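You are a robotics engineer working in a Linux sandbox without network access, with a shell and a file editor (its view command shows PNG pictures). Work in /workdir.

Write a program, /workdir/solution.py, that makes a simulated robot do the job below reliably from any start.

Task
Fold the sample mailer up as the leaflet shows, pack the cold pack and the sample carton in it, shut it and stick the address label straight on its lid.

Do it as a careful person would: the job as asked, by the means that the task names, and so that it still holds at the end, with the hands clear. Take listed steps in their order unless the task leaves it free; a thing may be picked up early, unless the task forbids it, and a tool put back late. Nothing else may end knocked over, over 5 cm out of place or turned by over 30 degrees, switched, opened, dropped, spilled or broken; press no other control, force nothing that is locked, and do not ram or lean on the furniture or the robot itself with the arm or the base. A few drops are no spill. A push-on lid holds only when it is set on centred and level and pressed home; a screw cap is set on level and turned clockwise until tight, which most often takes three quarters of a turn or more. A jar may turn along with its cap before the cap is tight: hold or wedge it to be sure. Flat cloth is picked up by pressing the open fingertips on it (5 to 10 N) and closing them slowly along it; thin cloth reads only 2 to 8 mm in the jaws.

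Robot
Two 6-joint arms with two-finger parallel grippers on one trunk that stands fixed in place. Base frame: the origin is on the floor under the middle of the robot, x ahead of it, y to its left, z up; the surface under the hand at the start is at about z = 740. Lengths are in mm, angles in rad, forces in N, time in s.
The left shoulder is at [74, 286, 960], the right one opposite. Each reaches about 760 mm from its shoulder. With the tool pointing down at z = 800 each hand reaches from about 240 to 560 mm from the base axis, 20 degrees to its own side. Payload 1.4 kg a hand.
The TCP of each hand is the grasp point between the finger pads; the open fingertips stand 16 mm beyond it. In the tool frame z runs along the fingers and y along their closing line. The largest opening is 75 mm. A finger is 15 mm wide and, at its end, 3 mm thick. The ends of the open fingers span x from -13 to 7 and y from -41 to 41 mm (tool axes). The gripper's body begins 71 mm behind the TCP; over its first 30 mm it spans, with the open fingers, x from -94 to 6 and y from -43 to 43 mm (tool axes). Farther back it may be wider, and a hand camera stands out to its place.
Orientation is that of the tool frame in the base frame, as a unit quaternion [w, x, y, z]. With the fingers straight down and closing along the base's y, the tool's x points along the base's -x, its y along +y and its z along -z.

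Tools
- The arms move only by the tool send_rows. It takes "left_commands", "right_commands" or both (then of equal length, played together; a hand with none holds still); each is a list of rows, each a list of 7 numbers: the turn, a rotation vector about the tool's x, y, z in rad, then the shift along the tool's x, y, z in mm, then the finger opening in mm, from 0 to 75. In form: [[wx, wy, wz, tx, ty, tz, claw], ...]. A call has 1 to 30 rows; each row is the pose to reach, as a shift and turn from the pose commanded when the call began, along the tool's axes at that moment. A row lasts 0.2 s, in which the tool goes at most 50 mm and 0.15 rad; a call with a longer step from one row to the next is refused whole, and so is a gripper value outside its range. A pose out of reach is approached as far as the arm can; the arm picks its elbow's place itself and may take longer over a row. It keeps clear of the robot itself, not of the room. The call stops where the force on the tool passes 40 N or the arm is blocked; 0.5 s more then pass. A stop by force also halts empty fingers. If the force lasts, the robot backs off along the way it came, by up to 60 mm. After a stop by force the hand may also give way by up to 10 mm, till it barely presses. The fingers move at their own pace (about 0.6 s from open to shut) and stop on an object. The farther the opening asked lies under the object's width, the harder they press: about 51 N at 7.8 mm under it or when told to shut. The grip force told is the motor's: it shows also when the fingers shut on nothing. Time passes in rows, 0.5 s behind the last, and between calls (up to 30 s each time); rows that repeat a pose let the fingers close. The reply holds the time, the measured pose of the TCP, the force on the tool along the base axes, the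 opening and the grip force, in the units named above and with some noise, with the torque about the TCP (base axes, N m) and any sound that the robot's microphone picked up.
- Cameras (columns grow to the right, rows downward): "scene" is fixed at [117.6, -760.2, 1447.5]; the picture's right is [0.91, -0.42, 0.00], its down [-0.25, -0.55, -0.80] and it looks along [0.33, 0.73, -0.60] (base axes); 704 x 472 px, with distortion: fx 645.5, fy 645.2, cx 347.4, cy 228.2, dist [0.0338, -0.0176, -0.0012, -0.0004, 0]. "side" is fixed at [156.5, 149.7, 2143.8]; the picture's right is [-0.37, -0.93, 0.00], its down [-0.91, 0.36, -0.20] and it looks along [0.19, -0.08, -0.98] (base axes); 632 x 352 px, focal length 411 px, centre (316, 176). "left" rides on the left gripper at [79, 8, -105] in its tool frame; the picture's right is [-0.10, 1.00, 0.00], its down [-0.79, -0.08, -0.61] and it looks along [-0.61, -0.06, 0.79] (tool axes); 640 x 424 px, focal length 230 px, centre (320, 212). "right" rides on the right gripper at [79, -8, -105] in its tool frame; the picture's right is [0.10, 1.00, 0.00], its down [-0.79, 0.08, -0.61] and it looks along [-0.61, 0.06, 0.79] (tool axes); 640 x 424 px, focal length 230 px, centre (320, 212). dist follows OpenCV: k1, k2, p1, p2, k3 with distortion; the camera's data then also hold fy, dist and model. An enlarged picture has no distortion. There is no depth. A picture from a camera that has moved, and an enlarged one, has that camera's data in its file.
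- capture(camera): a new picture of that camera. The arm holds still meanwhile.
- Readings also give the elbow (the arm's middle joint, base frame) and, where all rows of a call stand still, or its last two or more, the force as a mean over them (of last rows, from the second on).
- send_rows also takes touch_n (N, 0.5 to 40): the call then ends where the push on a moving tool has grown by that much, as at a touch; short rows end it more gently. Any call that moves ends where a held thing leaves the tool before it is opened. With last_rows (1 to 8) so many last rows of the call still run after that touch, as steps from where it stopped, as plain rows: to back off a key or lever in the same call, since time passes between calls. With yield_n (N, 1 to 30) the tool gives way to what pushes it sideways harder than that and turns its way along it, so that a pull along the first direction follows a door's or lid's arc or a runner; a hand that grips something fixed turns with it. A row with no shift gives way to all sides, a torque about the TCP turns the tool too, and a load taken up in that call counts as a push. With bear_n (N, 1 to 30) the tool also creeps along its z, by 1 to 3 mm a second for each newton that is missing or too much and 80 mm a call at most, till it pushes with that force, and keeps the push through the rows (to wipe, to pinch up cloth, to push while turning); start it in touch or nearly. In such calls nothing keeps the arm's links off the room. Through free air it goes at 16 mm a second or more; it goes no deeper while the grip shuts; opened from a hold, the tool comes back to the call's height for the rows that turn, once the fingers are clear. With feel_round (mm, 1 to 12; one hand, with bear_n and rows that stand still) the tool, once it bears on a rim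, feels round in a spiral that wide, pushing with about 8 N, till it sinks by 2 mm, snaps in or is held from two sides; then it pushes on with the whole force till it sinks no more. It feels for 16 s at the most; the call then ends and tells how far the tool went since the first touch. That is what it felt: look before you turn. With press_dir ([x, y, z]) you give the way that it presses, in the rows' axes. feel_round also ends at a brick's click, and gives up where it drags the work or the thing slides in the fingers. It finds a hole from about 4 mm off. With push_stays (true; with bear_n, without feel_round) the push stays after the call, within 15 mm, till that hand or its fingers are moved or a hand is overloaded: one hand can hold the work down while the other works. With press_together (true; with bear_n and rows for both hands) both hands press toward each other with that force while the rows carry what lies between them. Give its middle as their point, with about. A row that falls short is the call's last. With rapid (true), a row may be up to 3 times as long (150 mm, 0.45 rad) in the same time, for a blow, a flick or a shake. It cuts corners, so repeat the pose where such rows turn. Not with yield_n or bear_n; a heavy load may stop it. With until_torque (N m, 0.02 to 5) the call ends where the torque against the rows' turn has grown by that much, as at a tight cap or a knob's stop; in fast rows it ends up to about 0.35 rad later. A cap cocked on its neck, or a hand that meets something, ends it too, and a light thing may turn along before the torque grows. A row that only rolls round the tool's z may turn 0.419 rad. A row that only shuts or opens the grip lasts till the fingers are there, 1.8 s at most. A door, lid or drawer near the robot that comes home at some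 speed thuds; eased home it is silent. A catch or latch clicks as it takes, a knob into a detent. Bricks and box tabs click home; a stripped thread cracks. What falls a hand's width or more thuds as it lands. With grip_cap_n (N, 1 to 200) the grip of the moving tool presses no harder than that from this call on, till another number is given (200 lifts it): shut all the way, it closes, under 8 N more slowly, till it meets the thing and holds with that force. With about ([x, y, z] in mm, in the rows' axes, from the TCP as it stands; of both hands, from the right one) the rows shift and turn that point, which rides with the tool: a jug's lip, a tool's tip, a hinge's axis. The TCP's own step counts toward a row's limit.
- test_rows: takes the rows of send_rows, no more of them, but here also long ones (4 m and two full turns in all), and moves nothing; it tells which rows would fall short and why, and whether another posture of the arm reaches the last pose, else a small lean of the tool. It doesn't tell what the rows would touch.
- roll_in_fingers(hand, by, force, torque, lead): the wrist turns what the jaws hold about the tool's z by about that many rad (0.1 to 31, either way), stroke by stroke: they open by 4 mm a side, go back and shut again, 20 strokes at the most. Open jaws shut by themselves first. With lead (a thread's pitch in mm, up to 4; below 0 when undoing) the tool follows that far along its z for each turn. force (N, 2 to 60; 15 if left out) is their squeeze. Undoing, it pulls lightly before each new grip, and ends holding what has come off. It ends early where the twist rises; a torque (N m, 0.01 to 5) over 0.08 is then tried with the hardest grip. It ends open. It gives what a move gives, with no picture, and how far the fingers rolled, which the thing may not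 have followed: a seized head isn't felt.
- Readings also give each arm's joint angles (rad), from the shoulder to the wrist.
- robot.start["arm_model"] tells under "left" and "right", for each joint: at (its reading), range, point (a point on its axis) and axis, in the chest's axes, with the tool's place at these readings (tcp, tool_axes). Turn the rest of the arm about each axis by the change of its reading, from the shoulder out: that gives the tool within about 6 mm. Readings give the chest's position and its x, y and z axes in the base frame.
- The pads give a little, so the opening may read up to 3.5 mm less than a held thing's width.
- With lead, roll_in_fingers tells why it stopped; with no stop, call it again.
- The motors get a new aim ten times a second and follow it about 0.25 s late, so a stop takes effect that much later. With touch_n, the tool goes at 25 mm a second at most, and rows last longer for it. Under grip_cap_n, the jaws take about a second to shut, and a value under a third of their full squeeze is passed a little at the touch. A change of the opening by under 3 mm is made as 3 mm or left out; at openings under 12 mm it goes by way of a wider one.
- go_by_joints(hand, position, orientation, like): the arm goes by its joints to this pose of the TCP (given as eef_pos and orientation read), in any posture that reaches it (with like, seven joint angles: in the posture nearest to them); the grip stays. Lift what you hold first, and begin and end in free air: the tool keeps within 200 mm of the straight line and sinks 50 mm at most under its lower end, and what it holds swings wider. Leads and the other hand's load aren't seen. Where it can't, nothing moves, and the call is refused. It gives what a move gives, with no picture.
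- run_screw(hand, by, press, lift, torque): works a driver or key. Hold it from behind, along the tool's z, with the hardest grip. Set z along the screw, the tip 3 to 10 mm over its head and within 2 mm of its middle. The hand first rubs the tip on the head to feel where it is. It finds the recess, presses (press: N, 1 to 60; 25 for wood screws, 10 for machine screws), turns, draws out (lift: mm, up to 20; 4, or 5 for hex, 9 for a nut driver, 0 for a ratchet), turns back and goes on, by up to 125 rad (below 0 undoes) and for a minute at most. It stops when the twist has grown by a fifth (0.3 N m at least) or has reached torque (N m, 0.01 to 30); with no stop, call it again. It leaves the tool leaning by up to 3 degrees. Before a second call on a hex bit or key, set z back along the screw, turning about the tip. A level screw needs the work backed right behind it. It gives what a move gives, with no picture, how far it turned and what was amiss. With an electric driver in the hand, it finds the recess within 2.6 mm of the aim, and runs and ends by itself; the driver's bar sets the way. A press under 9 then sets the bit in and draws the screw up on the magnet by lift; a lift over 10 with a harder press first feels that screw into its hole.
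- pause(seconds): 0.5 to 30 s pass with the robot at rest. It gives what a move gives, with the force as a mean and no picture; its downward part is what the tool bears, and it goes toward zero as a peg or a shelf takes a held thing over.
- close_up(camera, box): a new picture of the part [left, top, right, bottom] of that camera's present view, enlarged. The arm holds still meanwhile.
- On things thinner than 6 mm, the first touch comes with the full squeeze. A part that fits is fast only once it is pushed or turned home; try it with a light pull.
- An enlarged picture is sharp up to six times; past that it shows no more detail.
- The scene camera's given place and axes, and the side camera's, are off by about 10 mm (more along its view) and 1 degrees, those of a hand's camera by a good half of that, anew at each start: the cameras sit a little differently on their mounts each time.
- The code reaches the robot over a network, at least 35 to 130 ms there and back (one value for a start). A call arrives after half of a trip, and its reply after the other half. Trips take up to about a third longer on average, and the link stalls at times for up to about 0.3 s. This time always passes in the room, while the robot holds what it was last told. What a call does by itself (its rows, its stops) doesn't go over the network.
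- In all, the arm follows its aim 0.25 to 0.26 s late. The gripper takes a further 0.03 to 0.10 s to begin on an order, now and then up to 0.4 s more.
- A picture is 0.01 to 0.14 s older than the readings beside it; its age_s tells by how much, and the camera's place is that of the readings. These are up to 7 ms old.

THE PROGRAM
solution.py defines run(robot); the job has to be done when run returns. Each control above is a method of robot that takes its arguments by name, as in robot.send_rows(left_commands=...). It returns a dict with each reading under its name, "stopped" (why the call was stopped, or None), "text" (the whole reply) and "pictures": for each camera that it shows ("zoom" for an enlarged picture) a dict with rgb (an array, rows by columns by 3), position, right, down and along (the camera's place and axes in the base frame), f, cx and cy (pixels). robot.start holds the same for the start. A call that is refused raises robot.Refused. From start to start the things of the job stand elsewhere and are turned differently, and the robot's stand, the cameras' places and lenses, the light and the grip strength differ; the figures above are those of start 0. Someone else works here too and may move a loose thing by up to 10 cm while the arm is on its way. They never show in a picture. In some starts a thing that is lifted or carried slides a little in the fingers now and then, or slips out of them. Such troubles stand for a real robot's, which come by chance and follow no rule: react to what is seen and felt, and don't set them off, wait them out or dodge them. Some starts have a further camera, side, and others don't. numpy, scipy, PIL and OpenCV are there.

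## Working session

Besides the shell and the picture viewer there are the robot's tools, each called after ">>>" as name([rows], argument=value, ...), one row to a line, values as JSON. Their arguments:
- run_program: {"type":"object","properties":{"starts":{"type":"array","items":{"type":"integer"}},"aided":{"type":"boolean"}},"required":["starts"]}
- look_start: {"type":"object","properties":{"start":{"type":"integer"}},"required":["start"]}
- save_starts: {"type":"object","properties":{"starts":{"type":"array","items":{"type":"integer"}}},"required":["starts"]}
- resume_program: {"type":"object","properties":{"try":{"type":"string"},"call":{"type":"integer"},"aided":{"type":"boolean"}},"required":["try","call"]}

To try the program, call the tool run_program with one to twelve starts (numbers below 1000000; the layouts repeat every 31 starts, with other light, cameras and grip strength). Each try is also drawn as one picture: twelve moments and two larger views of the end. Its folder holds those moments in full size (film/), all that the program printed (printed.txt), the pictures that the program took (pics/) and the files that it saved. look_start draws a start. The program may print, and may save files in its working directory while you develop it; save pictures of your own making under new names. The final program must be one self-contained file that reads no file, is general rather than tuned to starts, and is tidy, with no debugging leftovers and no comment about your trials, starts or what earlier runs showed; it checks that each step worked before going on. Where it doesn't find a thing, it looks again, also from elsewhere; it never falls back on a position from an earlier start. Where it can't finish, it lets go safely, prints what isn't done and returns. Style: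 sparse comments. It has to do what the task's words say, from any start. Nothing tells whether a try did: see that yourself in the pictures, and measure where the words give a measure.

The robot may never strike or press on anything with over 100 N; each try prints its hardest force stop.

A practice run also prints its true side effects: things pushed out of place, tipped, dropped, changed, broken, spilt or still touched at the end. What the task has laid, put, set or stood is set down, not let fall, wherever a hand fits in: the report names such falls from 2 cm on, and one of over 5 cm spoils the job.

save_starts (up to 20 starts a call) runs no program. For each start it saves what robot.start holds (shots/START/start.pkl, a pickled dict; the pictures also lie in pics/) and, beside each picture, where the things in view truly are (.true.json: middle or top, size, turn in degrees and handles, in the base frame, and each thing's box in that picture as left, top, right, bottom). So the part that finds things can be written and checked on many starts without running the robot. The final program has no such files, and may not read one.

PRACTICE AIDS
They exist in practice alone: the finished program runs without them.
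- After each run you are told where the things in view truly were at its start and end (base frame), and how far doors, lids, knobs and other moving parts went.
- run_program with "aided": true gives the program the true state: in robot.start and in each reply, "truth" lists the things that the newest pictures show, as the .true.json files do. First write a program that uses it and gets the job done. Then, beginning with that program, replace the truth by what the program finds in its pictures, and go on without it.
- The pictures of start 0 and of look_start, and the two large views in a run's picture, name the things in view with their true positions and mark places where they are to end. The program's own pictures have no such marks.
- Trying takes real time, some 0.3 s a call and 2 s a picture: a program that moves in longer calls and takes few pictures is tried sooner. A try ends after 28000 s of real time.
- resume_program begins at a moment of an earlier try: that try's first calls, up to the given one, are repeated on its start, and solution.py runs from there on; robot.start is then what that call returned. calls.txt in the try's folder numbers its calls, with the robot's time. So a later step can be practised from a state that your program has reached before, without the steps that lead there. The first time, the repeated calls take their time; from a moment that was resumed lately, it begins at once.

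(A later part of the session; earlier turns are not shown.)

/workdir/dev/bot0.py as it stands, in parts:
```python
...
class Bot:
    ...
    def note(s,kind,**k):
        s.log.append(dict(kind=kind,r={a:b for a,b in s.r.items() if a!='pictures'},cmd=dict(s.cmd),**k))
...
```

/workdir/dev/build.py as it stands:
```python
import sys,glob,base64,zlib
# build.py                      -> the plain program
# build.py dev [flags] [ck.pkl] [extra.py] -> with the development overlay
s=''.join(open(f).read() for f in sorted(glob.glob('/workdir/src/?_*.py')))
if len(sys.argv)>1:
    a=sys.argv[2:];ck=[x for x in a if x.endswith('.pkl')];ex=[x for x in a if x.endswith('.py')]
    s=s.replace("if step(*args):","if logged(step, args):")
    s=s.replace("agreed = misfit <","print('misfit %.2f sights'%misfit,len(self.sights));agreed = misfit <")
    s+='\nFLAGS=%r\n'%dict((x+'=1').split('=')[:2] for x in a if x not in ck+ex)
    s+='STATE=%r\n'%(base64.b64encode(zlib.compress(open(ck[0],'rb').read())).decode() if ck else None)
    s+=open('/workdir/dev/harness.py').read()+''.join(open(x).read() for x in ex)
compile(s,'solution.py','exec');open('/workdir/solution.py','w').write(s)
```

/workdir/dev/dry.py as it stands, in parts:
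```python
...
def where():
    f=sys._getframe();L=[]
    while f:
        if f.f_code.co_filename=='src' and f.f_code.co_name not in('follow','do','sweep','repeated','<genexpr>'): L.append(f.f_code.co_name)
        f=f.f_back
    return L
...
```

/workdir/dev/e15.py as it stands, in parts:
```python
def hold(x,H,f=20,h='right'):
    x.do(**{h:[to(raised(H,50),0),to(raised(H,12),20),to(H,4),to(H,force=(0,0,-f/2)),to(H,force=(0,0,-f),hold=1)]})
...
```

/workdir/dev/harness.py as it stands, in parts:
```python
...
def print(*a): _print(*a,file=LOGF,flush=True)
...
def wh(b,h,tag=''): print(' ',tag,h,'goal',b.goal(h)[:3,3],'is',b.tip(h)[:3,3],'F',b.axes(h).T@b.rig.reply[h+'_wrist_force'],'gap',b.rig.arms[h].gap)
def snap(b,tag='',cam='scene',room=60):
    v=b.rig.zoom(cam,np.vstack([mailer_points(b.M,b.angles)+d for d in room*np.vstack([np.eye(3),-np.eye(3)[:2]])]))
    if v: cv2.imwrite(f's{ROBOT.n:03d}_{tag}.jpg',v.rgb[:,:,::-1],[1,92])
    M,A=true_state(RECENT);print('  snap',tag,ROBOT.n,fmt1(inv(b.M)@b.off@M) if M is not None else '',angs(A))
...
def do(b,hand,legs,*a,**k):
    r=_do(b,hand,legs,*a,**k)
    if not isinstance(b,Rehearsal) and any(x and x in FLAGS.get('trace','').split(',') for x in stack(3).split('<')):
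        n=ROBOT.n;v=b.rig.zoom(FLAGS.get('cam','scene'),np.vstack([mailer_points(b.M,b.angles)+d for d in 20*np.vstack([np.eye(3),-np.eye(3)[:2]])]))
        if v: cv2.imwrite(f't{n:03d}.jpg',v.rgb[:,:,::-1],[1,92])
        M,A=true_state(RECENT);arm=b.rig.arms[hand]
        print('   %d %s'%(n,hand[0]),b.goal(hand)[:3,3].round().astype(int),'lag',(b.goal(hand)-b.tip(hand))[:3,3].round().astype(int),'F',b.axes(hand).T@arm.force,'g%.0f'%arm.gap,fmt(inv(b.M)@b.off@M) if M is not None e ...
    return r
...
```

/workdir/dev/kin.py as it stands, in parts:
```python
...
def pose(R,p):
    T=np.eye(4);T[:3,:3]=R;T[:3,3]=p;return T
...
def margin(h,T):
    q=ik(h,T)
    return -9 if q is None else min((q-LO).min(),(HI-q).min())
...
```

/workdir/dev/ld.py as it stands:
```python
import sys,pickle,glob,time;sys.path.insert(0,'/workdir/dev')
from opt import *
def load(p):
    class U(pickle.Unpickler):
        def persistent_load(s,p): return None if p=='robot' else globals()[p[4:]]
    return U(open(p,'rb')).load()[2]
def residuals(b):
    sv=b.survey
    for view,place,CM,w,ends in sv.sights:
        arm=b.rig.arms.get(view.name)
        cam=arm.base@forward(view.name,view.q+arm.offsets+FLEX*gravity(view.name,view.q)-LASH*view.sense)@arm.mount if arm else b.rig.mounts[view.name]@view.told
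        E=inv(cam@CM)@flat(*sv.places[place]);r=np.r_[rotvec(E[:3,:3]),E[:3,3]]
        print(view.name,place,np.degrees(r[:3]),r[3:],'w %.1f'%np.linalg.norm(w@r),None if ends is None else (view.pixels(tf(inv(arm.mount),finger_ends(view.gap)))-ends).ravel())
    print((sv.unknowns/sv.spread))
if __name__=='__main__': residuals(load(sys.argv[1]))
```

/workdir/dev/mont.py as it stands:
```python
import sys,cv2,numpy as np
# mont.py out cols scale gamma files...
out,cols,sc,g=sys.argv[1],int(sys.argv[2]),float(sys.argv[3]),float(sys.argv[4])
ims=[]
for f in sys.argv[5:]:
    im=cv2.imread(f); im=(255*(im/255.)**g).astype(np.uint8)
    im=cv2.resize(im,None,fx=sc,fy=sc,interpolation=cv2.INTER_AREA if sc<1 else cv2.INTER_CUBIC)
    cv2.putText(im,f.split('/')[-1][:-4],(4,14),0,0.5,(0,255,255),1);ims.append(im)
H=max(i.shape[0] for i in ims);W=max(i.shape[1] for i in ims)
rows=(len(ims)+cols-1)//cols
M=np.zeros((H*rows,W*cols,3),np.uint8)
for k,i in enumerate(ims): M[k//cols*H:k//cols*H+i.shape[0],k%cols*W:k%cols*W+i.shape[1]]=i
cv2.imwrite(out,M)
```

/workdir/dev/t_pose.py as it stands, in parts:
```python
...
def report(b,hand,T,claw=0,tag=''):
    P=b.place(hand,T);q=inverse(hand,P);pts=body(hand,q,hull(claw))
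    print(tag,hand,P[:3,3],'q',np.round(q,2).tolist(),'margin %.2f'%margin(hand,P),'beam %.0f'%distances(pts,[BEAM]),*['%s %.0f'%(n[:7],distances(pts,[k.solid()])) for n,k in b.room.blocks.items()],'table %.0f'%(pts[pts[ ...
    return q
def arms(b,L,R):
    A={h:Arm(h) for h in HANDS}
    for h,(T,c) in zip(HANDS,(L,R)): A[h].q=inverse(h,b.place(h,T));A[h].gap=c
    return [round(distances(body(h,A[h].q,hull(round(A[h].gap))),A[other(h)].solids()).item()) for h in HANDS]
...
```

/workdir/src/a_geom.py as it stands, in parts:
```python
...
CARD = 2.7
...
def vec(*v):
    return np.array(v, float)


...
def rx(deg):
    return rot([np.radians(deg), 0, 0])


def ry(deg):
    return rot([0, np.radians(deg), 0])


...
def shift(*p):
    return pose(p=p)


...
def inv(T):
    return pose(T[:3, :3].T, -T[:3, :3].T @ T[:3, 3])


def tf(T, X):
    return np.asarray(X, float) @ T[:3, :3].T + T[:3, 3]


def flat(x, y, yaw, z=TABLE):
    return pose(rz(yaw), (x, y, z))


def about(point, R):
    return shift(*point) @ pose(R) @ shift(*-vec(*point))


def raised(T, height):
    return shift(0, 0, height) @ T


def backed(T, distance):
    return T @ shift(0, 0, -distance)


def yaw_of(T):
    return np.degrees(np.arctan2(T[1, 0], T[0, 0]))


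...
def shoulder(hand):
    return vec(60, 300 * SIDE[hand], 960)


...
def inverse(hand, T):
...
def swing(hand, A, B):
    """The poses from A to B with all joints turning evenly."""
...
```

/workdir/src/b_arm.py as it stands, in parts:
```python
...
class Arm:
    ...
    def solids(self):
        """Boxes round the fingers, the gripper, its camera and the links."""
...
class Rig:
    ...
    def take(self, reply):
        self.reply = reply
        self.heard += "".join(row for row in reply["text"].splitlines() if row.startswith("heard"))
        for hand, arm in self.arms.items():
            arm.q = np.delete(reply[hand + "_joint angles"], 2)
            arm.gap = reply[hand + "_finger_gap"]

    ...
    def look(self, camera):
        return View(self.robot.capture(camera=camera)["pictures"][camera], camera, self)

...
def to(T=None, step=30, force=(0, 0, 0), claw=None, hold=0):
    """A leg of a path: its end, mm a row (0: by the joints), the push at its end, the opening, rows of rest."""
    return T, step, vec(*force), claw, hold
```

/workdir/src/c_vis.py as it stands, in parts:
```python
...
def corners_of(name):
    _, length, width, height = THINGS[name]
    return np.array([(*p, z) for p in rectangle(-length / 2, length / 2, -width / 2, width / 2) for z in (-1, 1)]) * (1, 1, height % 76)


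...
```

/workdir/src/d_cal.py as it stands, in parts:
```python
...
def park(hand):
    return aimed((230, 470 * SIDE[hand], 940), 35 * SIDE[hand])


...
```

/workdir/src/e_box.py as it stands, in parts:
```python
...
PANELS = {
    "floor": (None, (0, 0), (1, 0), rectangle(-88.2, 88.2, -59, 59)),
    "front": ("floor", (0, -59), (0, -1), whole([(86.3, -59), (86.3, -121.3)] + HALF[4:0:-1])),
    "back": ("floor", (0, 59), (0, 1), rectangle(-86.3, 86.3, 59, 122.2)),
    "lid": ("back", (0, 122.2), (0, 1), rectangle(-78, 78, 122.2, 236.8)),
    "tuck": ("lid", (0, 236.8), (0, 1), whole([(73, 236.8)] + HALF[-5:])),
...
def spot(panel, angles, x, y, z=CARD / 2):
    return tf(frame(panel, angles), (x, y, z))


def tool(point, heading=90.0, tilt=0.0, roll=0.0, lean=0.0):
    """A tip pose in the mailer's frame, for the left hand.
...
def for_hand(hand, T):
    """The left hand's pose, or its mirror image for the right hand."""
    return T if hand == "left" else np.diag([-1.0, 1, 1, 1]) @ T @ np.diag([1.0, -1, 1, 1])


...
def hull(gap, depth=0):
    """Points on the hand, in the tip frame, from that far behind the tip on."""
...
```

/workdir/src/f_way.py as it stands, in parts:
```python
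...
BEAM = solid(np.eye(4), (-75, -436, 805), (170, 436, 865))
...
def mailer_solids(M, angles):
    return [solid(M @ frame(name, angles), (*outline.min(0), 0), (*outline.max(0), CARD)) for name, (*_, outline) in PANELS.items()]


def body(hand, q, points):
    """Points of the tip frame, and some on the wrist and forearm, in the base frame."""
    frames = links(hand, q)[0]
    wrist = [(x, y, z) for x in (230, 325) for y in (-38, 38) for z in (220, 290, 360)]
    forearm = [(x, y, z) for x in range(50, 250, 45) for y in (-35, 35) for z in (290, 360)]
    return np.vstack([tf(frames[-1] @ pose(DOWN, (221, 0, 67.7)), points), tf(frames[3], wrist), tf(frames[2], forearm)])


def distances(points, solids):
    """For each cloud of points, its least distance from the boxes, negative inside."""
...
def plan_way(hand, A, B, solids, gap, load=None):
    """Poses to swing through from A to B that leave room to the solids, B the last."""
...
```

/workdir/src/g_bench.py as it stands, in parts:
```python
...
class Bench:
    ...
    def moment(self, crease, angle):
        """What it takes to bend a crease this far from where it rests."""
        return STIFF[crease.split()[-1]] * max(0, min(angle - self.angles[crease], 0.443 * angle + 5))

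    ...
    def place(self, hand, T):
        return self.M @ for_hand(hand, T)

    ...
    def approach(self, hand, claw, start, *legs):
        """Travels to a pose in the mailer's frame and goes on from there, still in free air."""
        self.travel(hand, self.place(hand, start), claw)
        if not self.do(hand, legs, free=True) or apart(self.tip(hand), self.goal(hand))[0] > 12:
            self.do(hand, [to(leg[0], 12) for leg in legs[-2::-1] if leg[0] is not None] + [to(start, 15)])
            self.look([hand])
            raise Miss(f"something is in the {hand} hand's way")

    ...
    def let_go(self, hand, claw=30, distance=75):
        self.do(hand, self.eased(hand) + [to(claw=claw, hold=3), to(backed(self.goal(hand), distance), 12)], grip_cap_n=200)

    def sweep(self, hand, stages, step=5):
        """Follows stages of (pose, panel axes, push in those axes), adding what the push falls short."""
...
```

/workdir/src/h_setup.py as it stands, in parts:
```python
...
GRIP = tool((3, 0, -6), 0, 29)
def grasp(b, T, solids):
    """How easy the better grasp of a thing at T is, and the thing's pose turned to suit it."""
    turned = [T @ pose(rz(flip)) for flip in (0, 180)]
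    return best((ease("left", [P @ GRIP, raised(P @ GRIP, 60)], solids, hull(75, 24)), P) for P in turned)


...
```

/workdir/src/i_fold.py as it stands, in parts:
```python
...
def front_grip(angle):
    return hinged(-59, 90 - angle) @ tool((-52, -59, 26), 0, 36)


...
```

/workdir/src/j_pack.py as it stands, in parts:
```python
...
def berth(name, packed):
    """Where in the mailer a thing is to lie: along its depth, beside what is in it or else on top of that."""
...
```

```bash
cd /workdir; python dev/mont.py tmp/m.png 3 0.6 0.8 runs/089_start5/s269_a.jpg runs/089_start5/s274_open.jpg runs/089_start5/s277_end140.jpg runs/089_start5/s291_end175.jpg runs/089_start5/s302_rest.jpg; cat dev/t_pose.py | head -60
```

```text
import sys;sys.path.insert(0,'/workdir/dev')
from ld import *
def report(b,hand,T,claw=0,tag=''):
    P=b.place(hand,T);q=inverse(hand,P);pts=body(hand,q,hull(claw))
    print(tag,hand,P[:3,3],'q',np.round(q,2).tolist(),'margin %.2f'%margin(hand,P),'beam %.0f'%distances(pts,[BEAM]),*['%s %.0f'%(n[:7],distances(pts,[k.solid()])) for n,k in b.room.blocks.items()],'table %.0f'%(pts[pts[:,2].argsort()][40:,2].min()-TABLE))
    return q
def arms(b,L,R):
    A={h:Arm(h) for h in HANDS}
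    for h,(T,c) in zip(HANDS,(L,R)): A[h].q=inverse(h,b.place(h,T));A[h].gap=c
    return [round(distances(body(h,A[h].q,hull(round(A[h].gap))),A[other(h)].solids()).item()) for h in HANDS]
if __name__=='__main__':
    for s in (27,8,0,12,20,16):
        b=load(glob.glob(f'runs/0{79 if s==16 else 83}_start{s}/ck_3.pkl')[0]);print('start',s,b.M[:2,3],yaw_of(b.M))
        H=tool((-20,-88,CARD),30,32,-30);report(b,'right',H,tag='front hold');print(' arms',arms(b,(ear_grip(),0),(H,0)))
        report(b,'right',FLOOR_HOLD,tag='floor hold');print(' arms',arms(b,(ear_grip(),0),(FLOOR_HOLD,0)),arms(b,(ear_grip(back=44),0),(FLOOR_HOLD,0)))
```

View /workdir/tmp/m.png

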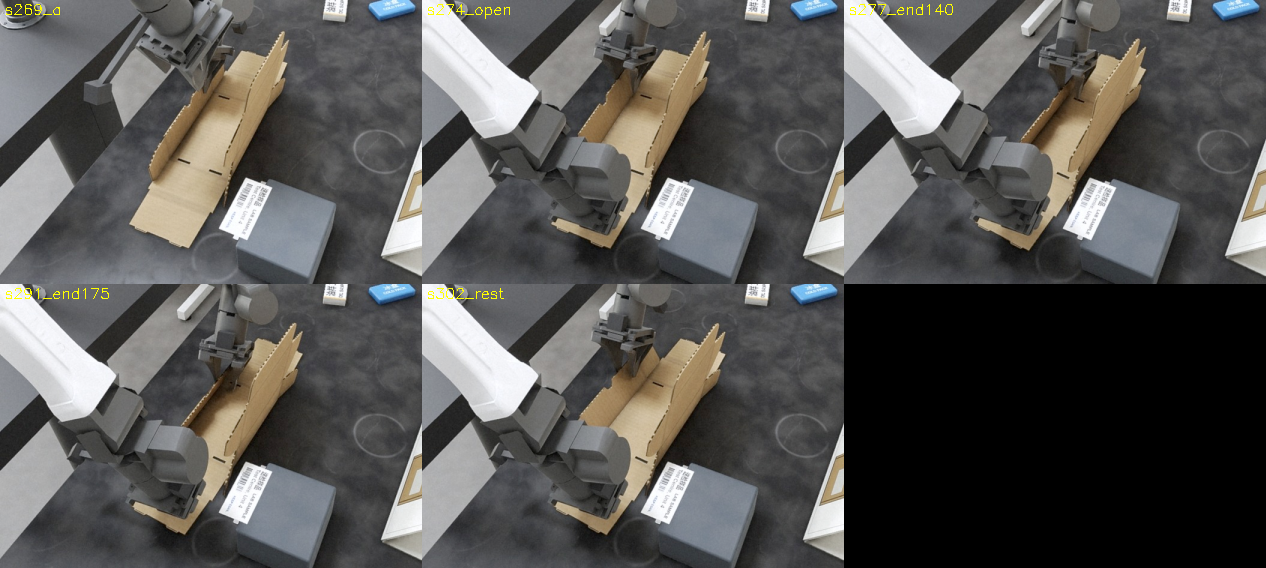

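```bash
cd /workdir; cat dev/opt.py | head -30; cat > tmp/h1.py <<'EOF'
import sys;sys.path.insert(0,'/workdir/dev')
from t_pose import *
b=load('runs/088_start5/ck_4.pkl')
def front_push(angle, gap=45):
    lean = np.interp(angle, (60, 100), (22, 0))
    return pose(front_grip(90 - lean)[:3, :3], spot("front", {"front": angle}, -52, -109, 0)) @ shift(0, gap / 2, 0)
res=[]
for x in (-58,-75,-100):
  for y in (15,25,35):
    for h in (0,15,30,45):
      for t in (15,28,40):
        for r in (-30,0,45,90):
            T=tool((x,y,CARD),h,t,r);pts=tf(for_hand('right',T),hull(0,8))
            d=min(distances(pts,[s for n,s in zip(PANELS,mailer_solids(np.eye(4),{'front':a,'back':bk})) if n not in('floor',) and 'outer' not in n and 'top' not in n and 'inner' not in n]) for a in (45,90,120,140,160,175) for bk in (78,92))
            m=margin('right',b.place('right',T))
            if m>0.2: res.append((round(float(d),1),x,y,h,t,r,round(m,2),min(min(arms(b,(front_push(a),45),(T,0))) for a in (30,120,175)) if d>3 else None))
res.sort(reverse=True,key=lambda r:r[0])
for r in res[:25]: print(r)
for a in (22,60,90,120,150,175):
    T=front_push(a);report(b,'left',T,45,str(a));print('   back',distances(tf(T,hull(45)),[s for n,s in zip(PANELS,mailer_solids(np.eye(4),{'back':92})) if 'back' in n or 'wing' in n or n=='lid']))
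EOF
python tmp/h1.py
```

```text
import glob,itertools,numpy as np
exec(''.join(open(f).read() for f in sorted(glob.glob('/workdir/src/?_*.py'))))
np.set_printoptions(precision=1,suppress=True,linewidth=200)
BALL=np.vstack([np.eye(3),-np.eye(3),[(a,b,c) for a in(-1,1) for b in(-1,1) for c in(-1,1)]]);BALL=BALL/np.linalg.norm(BALL,axis=1)[:,None]
PLACES=((380,0),(405,0),(380,80),(405,80))
def cloud(h,q,claw,depth=45):
    H=hull(claw);pts=links(h,q)[1]
    return np.vstack([tf(forward(h,q),H[H[:,2]<-depth])]+[p+38*BALL for p in(pts[3],pts[4],.7*pts[3]+.3*pts[2])])
def poly_dist(Q,poly):
    A=poly;B=np.roll(poly,-1,0);d=B-A;t=np.clip(((Q[:,None]-A)*d).sum(-1)/(d*d).sum(-1),0,1)
    dist=np.linalg.norm(Q[:,None]-A-t[...,None]*d,axis=-1).min(1)
    cr=((A[:,1]>Q[:,None,1])!=(B[:,1]>Q[:,None,1]))&(Q[:,None,0]<d[:,0]*(Q[:,None,1]-A[:,1])/(d[:,1]+1e-12)+A[:,0])
    return np.where(cr.sum(1)%2,0,dist)
def dense(gap):
    P=[(x,s*(gap/2+t),-d) for d in range(0,88,6) for s in(-1,1) for t in(0,3+.2*d) for x in np.linspace(7,-13-.75*max(0,d-25),2+d//12)]
    P+=[(x,y,z) for x in np.linspace(-94,6,11) for y in np.linspace(-48,48,9) for z in(-87,-102,-117) if z==-87 or abs(y)==48 or x in(-94,6)]
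    H=hull(gap);return np.vstack([P,H[H[:,2]<-118],H[-8:]])
def panels(T,angles,gap=0,skip=(),depth=25):
    H=dense(gap);P=tf(T,H[H[:,2]<-depth]);out={}
    for p in PANELS:
        F=frame(p,angles)
        if p in skip or abs(F[2,2]-1)<1e-6: continue
        Q=tf(inv(F),P);out[p]=np.hypot(poly_dist(Q[:,:2],PANELS[p][3]),Q[:,2]-CARD/2).min()
    return out
def rate(hand,T,force=(0,0,0),states=(),gap=0,others=(),skip=(),places=PLACES,depth=25):
    """T, force in left-hand coordinates; others: poses of the other hand in its left-hand coordinates"""
    W=for_hand(hand,T);F=np.array(force)*(SIDE[hand],1,1);r=dict(joint=9,beam=999,hands=999)
    for x,y in places:
        M=flat(x,y,-90);q=inverse(hand,M@W)
        if q is None: return -9,{}
(7.6, -100, 15, 0, 40, 0, np.float64(0.78), 108)
(4.9, -100, 35, 45, 40, 90, np.float64(0.8), 102)
(4.6, -58, 25, 30, 15, -30, np.float64(1.05), 13)
(4.6, -75, 25, 30, 15, -30, np.float64(1.01), 29)
(4.6, -100, 25, 30, 15, -30, np.float64(0.96), 54)
(4.1, -100, 25, 30, 40, 90, np.float64(0.93), 130)
(4.0, -75, 25, 30, 40, -30, np.float64(0.8), 69)
(4.0, -100, 25, 30, 40, -30, np.float64(0.77), 94)
(3.8, -58, 25, 30, 40, -30, np.float64(0.83), 52)
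(3.8, -100, 15, 0, 40, -30, np.float64(0.26), 97)
(3.5, -100, 15, 15, 40, -30, np.float64(0.62), 98)
(3.5, -100, 25, 0, 40, -30, np.float64(0.25), 97)
(3.4, -100, 25, 45, 40, 45, np.float64(0.81), 122)
(3.2, -58, 25, 0, 28, -30, np.float64(0.43), 30)
(3.2, -75, 25, 0, 28, -30, np.float64(0.39), 47)
(3.2, -100, 25, 0, 28, -30, np.float64(0.32), 72)
(3.1, -58, 25, 0, 15, -30, np.float64(0.49), 6)
(3.1, -75, 15, 0, 40, 0, np.float64(0.86), 84)
(3.1, -75, 25, 0, 15, -30, np.float64(0.46), 20)
(3.1, -100, 25, 0, 15, -30, np.float64(0.4), 44)
(3.0, -75, 15, 0, 40, -30, np.float64(0.35), None)
(3.0, -75, 15, 30, 28, -30, np.float64(0.95), None)
(3.0, -100, 15, 30, 28, -30, np.float64(0.91), None)
(2.9, -100, 15, 0, 28, 0, np.float64(0.85), None)
(2.9, -100, 25, 45, 28, 90, np.float64(0.93), None)
22 left [313.3  29.5 767.3] q [0.83, 0.35, 2.56, -0.47, 1.42, -0.78] margin 0.50 beam 45 feeder 241 leaflet 409 cold pa 374 sample  260 table 53
   back 115.66408774068765
60 left [334.   30.2 792.4] q [0.77, 0.28, 2.48, -0.32, 1.38, -0.82] margin 0.58 beam 72 feeder 225 leaflet 389 cold pa 365 sample  255 table 78
   back 94.10327778005936
90 left [360.4  31.1 793.5] q [0.61, 0.41, 2.15, 0.11, 1.14, -0.85] margin 0.91 beam 128 feeder 202 leaflet 333 cold pa 335 sample  233 table 84
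   back 45.90284691889533
120 left [385.6  32.  785.3] q [0.55, 0.54, 1.96, 0.27, 1.06, -0.89] margin 1.02 beam 161 feeder 184 leaflet 291 cold pa 311 sample  217 table 75
   back 12.212802131321123
150 left [404.4  32.7 767.5] q [0.52, 0.63, 1.89, 0.26, 1.05, -0.92] margin 1.01 beam 180 feeder 166 leaflet 273 cold pa 295 sample  205 table 57
   back 1.0233944766984293
175 left [411.5  33.  747.1] q [0.51, 0.7, 1.87, 0.22, 1.04, -0.93] margin 1.01 beam 187 feeder 155 leaflet 266 cold pa 287 sample  198 table 36
   back -0.6153138759391923
```

```bash
cd /workdir; cat > dev/e41.py <<'EOF'

def front_push(b, angle, share=1.0):
    lean, heading = np.interp(angle, (60, 100), (22, 0)), np.interp(angle, (90, 150), (0, 14))
    T = pose(rx(lean) @ tool((0, 0, 0), heading, 36)[:3, :3], spot("front", {"front": angle}, -52, -110, 0)) @ shift(0, 17, 0)
    drag = np.interp(angle, (60, 100, 140, 165), (0, 0.35, 0.35, 0))
    return raised(T, np.interp(angle, (100, 172), (0, 3))), rx(-angle), share * b.moment("front", angle) / 51 * vec(0, drag, 1)

def experiment(b):
    b.let_go("left", 38)
    b.look(["left"], "front")
    b.hold("right", tool((-112, 18, CARD), 0, 42), 22)
    start = front_push(b, b.angles["front"] - 20)[0]
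    b.approach("left", 34, backed(start, 70), to(start, 10))
    snap(b,'start')
    for wait in (0,15):
        for ks in ((55, 70, 85), (100, 115), (130, 145), (160, 175), (175,)):
            b.sweep("left", [[front_push(b, k) for k in ks]])
            wh(b,'left');snap(b,'k%d'%ks[-1])
        if wait: b.rig.take(b.rig.robot.pause(seconds=wait)); snap(b,'held')
        b.do("left", [to(T, 8, R @ push) for T, R, push in (front_push(b, k, s) for k, s in ((160, .6), (140, .4), (120, .2), (100, 0), (80,0)))]+[to(hold=3)], braced=True)
        snap(b,'rest')
        b.angles["front"]=60
EOF
python dev/build.py dev keep quiet runs/088_start5/ck_4.pkl dev/e41.py
```

```text
(no output)
```

>>> resume_program(try="088_start5", call=268, aided=true)

```text
start 5: the program ran to its end; ended at 631 s after 39 calls; force stops 0; side effects: parcel right side is still touched; picture: runs/090_start5/film.png
truly, at the start (base frame, mm): sample mailer middle [387.0, 43.0, 741.0], turned -11.0 degrees; cold pack middle [607.0, 479.0, 749.0], turned 46.0 degrees; sample mailer inside top [388.0, 47.0, 743.0], turned -11.0 degrees; sample carton middle [482.0, 431.0, 749.0], turned 103.0 degrees; address label middle [537.0, -177.0, 816.0], turned -89.0 degrees; sample mailer left front ear middle [262.0, -24.0, 741.0], turned to -0.0 degrees (shut 90.0, open 0.0); sample mailer front wall middle [371.0, -46.0, 741.0], turned to 0.0 degrees (shut 90.0, open 0.0); sample mailer left outer wall middle [270.0, 66.0, 741.0], turned to -0.0 degrees (shut 90.0, open 0.0); sample mailer left wall top middle [235.0, 72.0, 741.0], turned to -0.0 degrees (shut 90.0, open 0.0); sample mailer left inner wall middle [202.0, 79.0, 741.0], turned to -0.0 degrees (shut 90.0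, open 0.0); sample mailer left back ear middle [295.0, 151.0, 741.0], turned to 0.0 degrees (shut 90.0, open 0.0); sample mailer right front ear middle [480.0, -65.0, 741.0], turned to -0.0 degrees (shut 90.0, open 0.0); sample mailer back wall middle [404.0, 132.0, 741.0], turned to -0.0 degrees (shut 90.0, open 0.0); sample mailer right outer wall middle [505.0, 21.0, 741.0], turned to -0.0 degrees (shut 90.0, open 0.0); sample mailer right wall top middle [540.0, 14.0, 741.0], turned to 0.0 degrees (shut 90.0, open 0.0); sample mailer right back ear middle [513.0, 110.0, 741.0], turned to 0.0 degrees (shut 90.0, open 0.0)
truly, at the end (base frame, mm): sample mailer middle [420.0, -21.0, 742.0], turned -93.0 degrees; cold pack middle [607.0, 479.0, 749.0], turned 46.0 degrees; sample mailer inside top [424.0, -21.0, 743.0], turned -93.0 degrees; sample carton middle [482.0, 431.0, 749.0], turned 103.0 degrees; address label middle [537.0, -177.0, 816.0], turned -89.0 degrees; sample mailer right outer wall middle [415.0, -141.0, 741.0], turned to -0.0 degrees (shut 90.0, open 0.0); sample mailer right wall top middle [413.0, -176.0, 741.0], turned to 0.3 degrees (shut 90.0, open 0.0); sample mailer right back ear middle [486.0, -134.0, 770.0], turned to -14.3 degrees (shut 90.0, open 0.0); sample mailer left front ear middle [352.0, 86.0, 774.0], turned to -43.9 degrees (shut 90.0, open 0.0); sample mailer right inner wall middle [412.0, -210.0, 742.0], turned to 0.2 degrees (shut 90.0, open 0.0); sample mailer front wall middle [365.0, -18.0, 772.0], turned to 97.2 degrees (shut 90.0, open 0.0); sample mailer right front ear middle [342.0, -121.0, 774.0], turned to -43.9 degrees (shut 90.0, open 0.0); sample mailer left outer wall middle [426.0, 99.0, 742.0], turned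 to -0.0 degrees (shut 90.0, open 0.0); sample mailer right lid wing middle [497.0, -125.0, 861.0], turned to -1.3 degrees (shut 90.0, open 0.0); sample mailer left wall top middle [427.0, 134.0, 742.0], turned to 1.1 degrees (shut 90.0, open 0.0); sample mailer back wall middle [485.0, -24.0, 773.0], turned to 79.5 degrees (shut 90.0, open 0.0)
truly, parts that move: sample mailer left front ear turns from 90 (shut) to 0 (open) degrees: -0 at the start, -77.2 to 0.4 on the way, -43.9 at the end; sample mailer front wall turns from 90 (shut) to 0 (open) degrees: 0 at the start, 0 to 162.3 on the way, 97.2 at the end; sample mailer left outer wall turns from 90 (shut) to 0 (open) degrees: -0 at the start, -7.6 to 0.5 on the way, -0 at the end; sample mailer left wall top turns from 90 (shut) to 0 (open) degrees: -0 at the start, -0 to 4 on the way, 1.1 at the end; sample mailer left inner wall turns from 90 (shut) to 0 (open) degrees: -0 at the start, -0 to 1.3 on the way, 1.2 at the end; sample mailer left back ear turns from 90 (shut) to 0 (open) degrees: 0 at the start, -32.1 to 32.6 on the way, -10.7 at the end; sample mailer right front ear turns from 90 (shut) to 0 (open) degrees: -0 at the start, -77.2 to 0.7 on the way, -43.9 at the end; sample mailer back wall turns from 90 (shut) to 0 (open) degrees: -0 at the start, -0.8 to 150.4 on the way, 79.5 at the end

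done calls 307 pics 18 772s
```

```bash
cd /workdir; sed -E 's/ dq.*//' runs/090_start5/log.txt | cut -c1-200; ls runs/090_start5; python dev/mont.py tmp/m.png 3 0.6 0.8 $(ls runs/090_start5/s*.jpg | head -7)
```

```text
   m269 experiment l [-109  -59   87] lag [-2  0 -2] F [0 0 0] g38
   m270 lookout l [-101   -7  215] lag [0 0 0] F [0 0 0] g60
  look 274 experiment le ri sc si share 0.87 moved (1.2 15.8 -4.6) err (-0.1 -0.8 -0.2) | FW51 BW80 LBE-11 RBE-14 | off  2.4s
   m275 experiment l [-481 -208  200] lag [-1  1  1] F [0 0 0] g60
   m276 experiment r [-112   18   48] lag [3 0 2] F [0 0 0] g0
   m277 experiment r [-112   18   15] lag [2 3 1] F [0 0 0] g0
   m278 experiment r [-112   18    3] lag [4 6 6] F [  0   0 -22] g0
   m279 experiment l [ -93 -109   85] lag [-3  3  1] F [0 0 0] g34
   m280 experiment l [-52 -88  32] lag [2 1 2] F [0 0 0] g34
  snap start 281 (0.0 0.7 0.1) FW51 BW80 RBE-14
   m282 experiment l [-52 -48  54] lag [-5 -7 -3] F [0 4 0] g34
   left goal [-52.  -48.   54.5] is [-47.5 -40.7  57.6] F [ 0.3 -4.8 -0.1] gap 34.3
  snap k85 283 (-0.1 0.7 -0.0) FW91 BW80 RBE-14
   m284 experiment l [-54 -22  49] lag [-3 -3  3] F [ 0  5 -4] g35
   left goal [-53.7 -21.8  48.8] is [-50.7 -19.   46.1] F [ 0.9 -5.3  2.2] gap 34.6
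  snap k115 285 (-0.1 0.7 -0.1) FW119 BW80 LBE-11 RBE-14
   m286 experiment l [-56  -1  34] lag [-2  4 -1] F [ 0  3 -7] g35
   left goal [-55.8  -1.4  33.6] is [-53.6  -5.6  34.5] F [-1.2 -6.2  9.9] gap 34.6
  snap k145 287 (-0.1 0.7 -0.1) FW139 BW80 LFE-4 LBE-11 RFE-4 RBE-14
   m288 experiment l [-56   8  10] lag [ -3  11 -18] F [ 0  1 -9] g35
   left goal [-56.1   8.2  10.1] is [-53.5  -2.6  28.2] F [-5.5 -7.3 22.5] gap 34.8
  snap k175 289 (-0.1 0.7 -0.1) FW145 BW80 LFE-17 LBE-11 RFE-17 RBE-14
   m290 experiment l [-56   8  10] lag [ -2  10 -16] F [ 0  1 -9] g35
   left goal [-56.1   8.2  10.1] is [-53.8  -2.2  26.1] F [-4.6 -6.1 21.8] gap 34.6
  snap k175 291 (-0.1 0.7 -0.1) FW148 BW80 LFE-23 LBE-11 RFE-23 RBE-14
   m292 experiment l [-52 -52  55] lag [1 0 1] F [0 0 0] g34
  snap rest 293 (-0.1 0.7 -0.1) FW82 BW80 LFE-9 RFE-9 RBE-14
   m294 experiment l [-52 -48  54] lag [ -5 -16  -7] F [0 3 0] g34
   left goal [-52.  -48.   54.5] is [-46.7 -32.4  61.4] F [ 0.1 -2.6  0.4] gap 34.3
  snap k85 295 (-0.1 0.7 -0.1) FW102 BW80 LFE-9 LBE-11 RFE-9 RBE-14
   m296 experiment l [-54 -22  49] lag [  1 -17   2] F [ 0  4 -4] g34
   left goal [-53.7 -21.8  48.8] is [-55.1  -4.3  46.9] F [-0.7 -3.8  1.2] gap 34.3
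  snap k115 297 (-0.1 0.7 -0.1) FW133 BW80 LFE-9 LBE-11 RFE-9 RBE-14
   m298 experiment l [-56  -1  34] lag [ 4 -2 -1] F [ 0  3 -7] g34
   left goal [-55.8  -1.4  33.6] is [-60.1   0.9  34.8] F [-1.4 -3.8 10.6] gap 34.3
  snap k145 299 (-0.1 0.7 -0.1) FW144 BW80 LFE-15 LBE-11 RFE-15 RBE-14
   m300 experiment l [-56   8  10] lag [  2   6 -18] F [ 0  1 -9] g35
   left goal [-56.1   8.2  10.1] is [-58.4   2.2  28.1] F [-6.8 -6.5 23.7] gap 34.6
  snap k175 301 (-0.1 0.7 -0.1) FW150 BW80 LFE-28 LBE-11 RFE-28 RBE-14
   m302 experiment l [-56   8  10] lag [  2   5 -17] F [ 0  1 -9] g35
   left goal [-56.1   8.2  10.1] is [-58.5   3.   27.1] F [-5.5 -6.1 22.1] gap 34.6
  snap k175 303 (-0.1 0.7 -0.1) FW151 BW80 LFE-34 LBE-11 RFE-34 RBE-14
  snap held 305 (-0.1 0.7 -0.1) FW162 BW80 LFE-77 LBE-11 RFE-77 RBE-14
   m306 experiment l [-52 -52  55] lag [-1  0  0] F [0 0 0] g34
  snap rest 307 (-0.1 0.7 -0.1) FW97 BW80 LFE-44 RFE-44 RBE-14
done
calls.txt
film
film.png
log.txt
look274.pkl
pics
printed.txt
s281_start.jpg
s283_k85.jpg
s285_k115.jpg
s287_k145.jpg
s289_k175.jpg
s291_k175.jpg
s293_rest.jpg
s295_k85.jpg
s297_k115.jpg
s299_k145.jpg
s301_k175.jpg
s303_k175.jpg
s305_held.jpg
s307_rest.jpg
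solution.py
```

View /workdir/tmp/m.png

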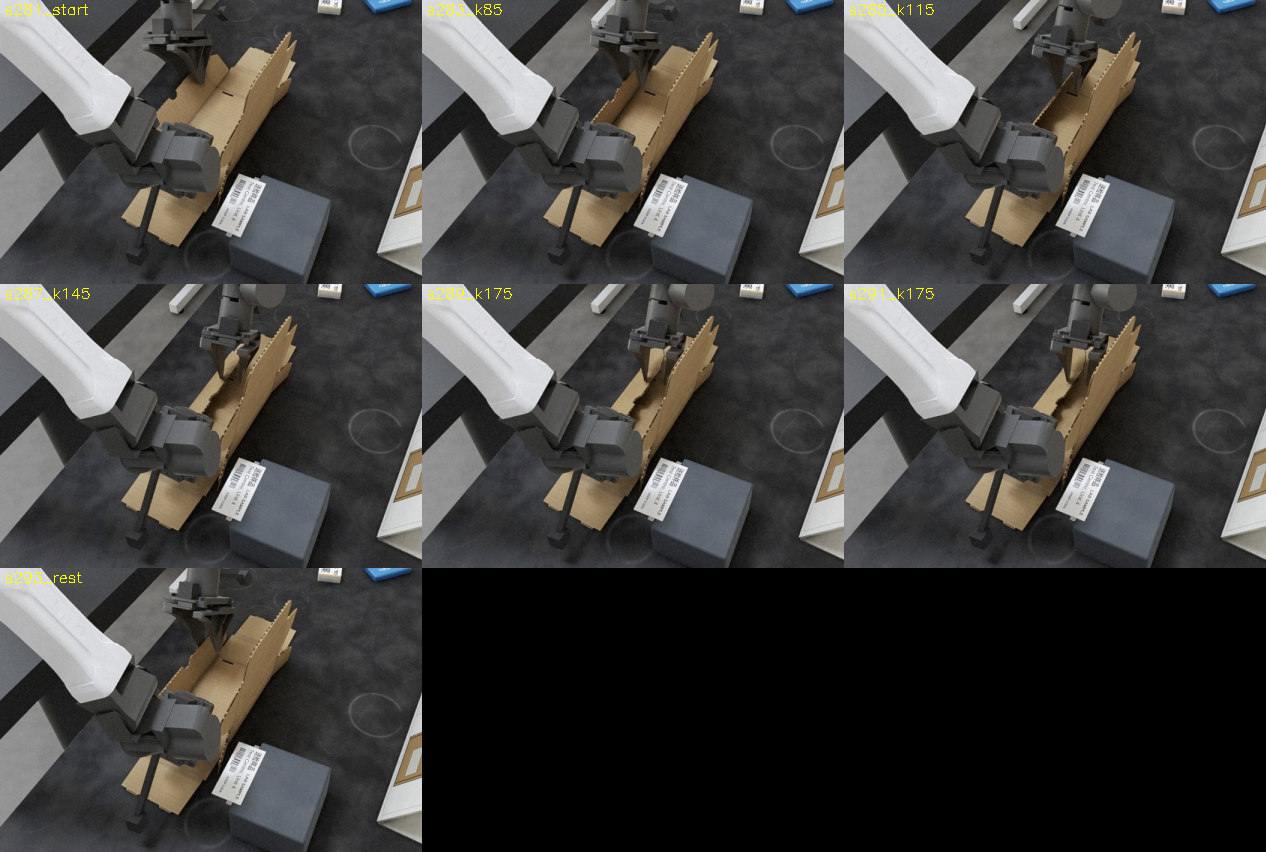

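```bash
cd /workdir; cp -r src tmp/src_088; cat > tmp/h2.py <<'EOF'
import sys;sys.path.insert(0,'/workdir/dev')
from t_pose import *
b=load('runs/088_start0/ck_6.pkl')
name='cold pack';note(b,name,flat(325,262,-72.4))
easy,T=grasp(b,b.things[name],b.solids('left',name));print(easy,yaw_of(T))
del b.room.blocks[name]
b.rig.arms['right'].q=inverse('right',park('right'))
A=raised(T@GRIP,12)
place=berth(name,np.zeros((0,3)));x,floor=place[0,3],place[2,3]-9
leaning = about((x - 26 * np.sign(x), 0, floor), ry(-np.sign(x) * max(0, abs(x) - 22) * 0.8))
B=b.M@shift(0,-4,96-place[2,3])@leaning@place@GRIP
way=plan_way('left',A,B,b.solids('left'),54,tf(inv(GRIP),corners_of(name)))
P=[A]
for W in way: P+=swing('left',P[-1],W)
for i,W in enumerate(P):
    q=inverse('left',W);pts=body('left',q,hull(54));k=np.argmin([distances(p[None],[BEAM]) for p in pts])
    r=np.linalg.norm(pts[:,:2]-shoulder('left')[:2],axis=1);r=np.where(pts[:,2]<1010,r,999)
    print(i,tf(inv(b.M),W[:3,3]).round(),q.round(2).tolist(),'beam %.0f'%distances(pts,[BEAM]),pts[k].round(),'shoulder r %.0f'%r.min(),pts[r.argmin()].round())
EOF
python tmp/h2.py; grep -n "^48[01]\|^479" runs/088_start0/calls.txt | cut -c1-300; sed -n 1,30p src/d_cal.py
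```

```text
0.8238882251848463 -72.40000000000002
0 [-198.  -19.   15.] [-0.03, 0.28, 2.48, 0.23, 1.09, -1.25] beam 88 [258. 302. 854.] shoulder r 198 [258. 302. 854.]
1 [-195.  -22.   31.] [-0.0, 0.2, 2.49, 0.27, 1.11, -1.15] beam 80 [250. 387. 847.] shoulder r 194 [253. 294. 872.]
2 [-192.  -26.   46.] [0.02, 0.12, 2.49, 0.31, 1.14, -1.04] beam 68 [238. 377. 865.] shoulder r 189 [248. 284. 888.]
3 [-189.  -31.   61.] [0.05, 0.04, 2.5, 0.35, 1.17, -0.94] beam 57 [225. 367. 881.] shoulder r 178 [225. 367. 881.]
4 [-186.  -36.   76.] [0.07, -0.04, 2.51, 0.39, 1.2, -0.83] beam 48 [218. 346. 872.] shoulder r 161 [211. 357. 897.]
5 [-182.  -42.   90.] [0.09, -0.12, 2.51, 0.43, 1.23, -0.73] beam 40 [204. 335. 886.] shoulder r 144 [197. 345. 911.]
6 [-179.  -49.  103.] [0.12, -0.2, 2.52, 0.47, 1.25, -0.63] beam 40 [190. 324. 899.] shoulder r 127 [183. 334. 924.]
7 [-175.  -57.  116.] [0.14, -0.28, 2.53, 0.51, 1.28, -0.52] beam 46 [177. 312. 911.] shoulder r 110 [168. 322. 936.]
8 [-172.  -65.  128.] [0.17, -0.36, 2.53, 0.55, 1.31, -0.42] beam 56 [163. 301. 921.] shoulder r 94 [153. 310. 946.]
9 [-169.  -73.  139.] [0.19, -0.44, 2.54, 0.59, 1.34, -0.31] beam 63 [171. 322. 928.] shoulder r 79 [139. 298. 955.]
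10 [-166.  -82.  149.] [0.21, -0.52, 2.55, 0.63, 1.36, -0.21] beam 71 [155. 312. 936.] shoulder r 67 [125. 285. 964.]
11 [-163.  -90.  158.] [0.24, -0.6, 2.55, 0.67, 1.39, -0.1] beam 75 [233. 200. 905.] shoulder r 58 [111. 274. 971.]
12 [-150.  -76.  159.] [0.3, -0.5, 2.5, 0.63, 1.44, -0.0] beam 81 [151. 283. 946.] shoulder r 80 [139. 291. 970.]
13 [-134.  -62.  158.] [0.36, -0.4, 2.45, 0.59, 1.49, 0.09] beam 81 [163. 262. 946.] shoulder r 96 [151. 269. 971.]
14 [-116.  -48.  155.] [0.42, -0.3, 2.4, 0.55, 1.54, 0.19] beam 80 [174. 238. 945.] shoulder r 116 [162. 245. 969.]
15 [-96. -36. 150.] [0.49, -0.21, 2.35, 0.51, 1.59, 0.29] beam 77 [185. 212. 941.] shoulder r 140 [173. 218. 965.]
16 [-73. -24. 143.] [0.55, -0.11, 2.3, 0.47, 1.63, 0.39] beam 73 [194. 184. 934.] shoulder r 165 [182. 189. 958.]
17 [-49. -14. 134.] [0.61, -0.01, 2.25, 0.43, 1.68, 0.49] beam 67 [201. 154. 924.] shoulder r 191 [189. 158. 949.]
18 [-23.  -7. 122.] [0.68, 0.09, 2.2, 0.38, 1.73, 0.58] beam 59 [207. 122. 912.] shoulder r 219 [194. 126. 936.]
19 [  4.  -2. 109.] [0.74, 0.18, 2.15, 0.34, 1.78, 0.68] beam 51 [210.  89. 897.] shoulder r 248 [197.  93. 921.]
20 [32.  1. 94.] [0.8, 0.28, 2.09, 0.3, 1.83, 0.78] beam 43 [210.  56. 880.] shoulder r 277 [197.  60. 904.]
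479:479 977.5 s send_rows
480:480 980.9 s send_rows
481:481 981.7 s go_by_joints


# ---------------------------------------------------------------- calibration

def aimed(point, yaw=0.0, pitch=0.0, lean=0.0):
    """A tip pose: fingers down, leant outward by pitch and leftward by lean, then turned by yaw."""
    return pose(rz(yaw) @ ry(-pitch) @ rx(lean) @ DOWN, point)


def park(hand):
    return aimed((230, 470 * SIDE[hand], 940), 35 * SIDE[hand])


ARM_SPREAD = [0.012] * 3 + [0.025] * 3 + [0.008] * 3 + [4] * 3 + [0.005] * 3 + [4] * 3
CAMERA_SPREAD = [0.015] * 3 + [15] * 3


class Survey:
    """Calibrates the arms and all cameras on the flat blank, wherever it has lain."""

    def __init__(self, rig):
        self.rig, self.places, self.sights = rig, [], []
        self.spread = np.concatenate([ARM_SPREAD] * 2 + [CAMERA_SPREAD] * len(rig.mounts))
        self.unknowns = np.zeros(len(self.spread))

    def moved(self, M):
        self.places.append(vec(M[0, 3], M[1, 3], yaw_of(M)))

    def blank(self):
        return flat(*self.places[-1])
```

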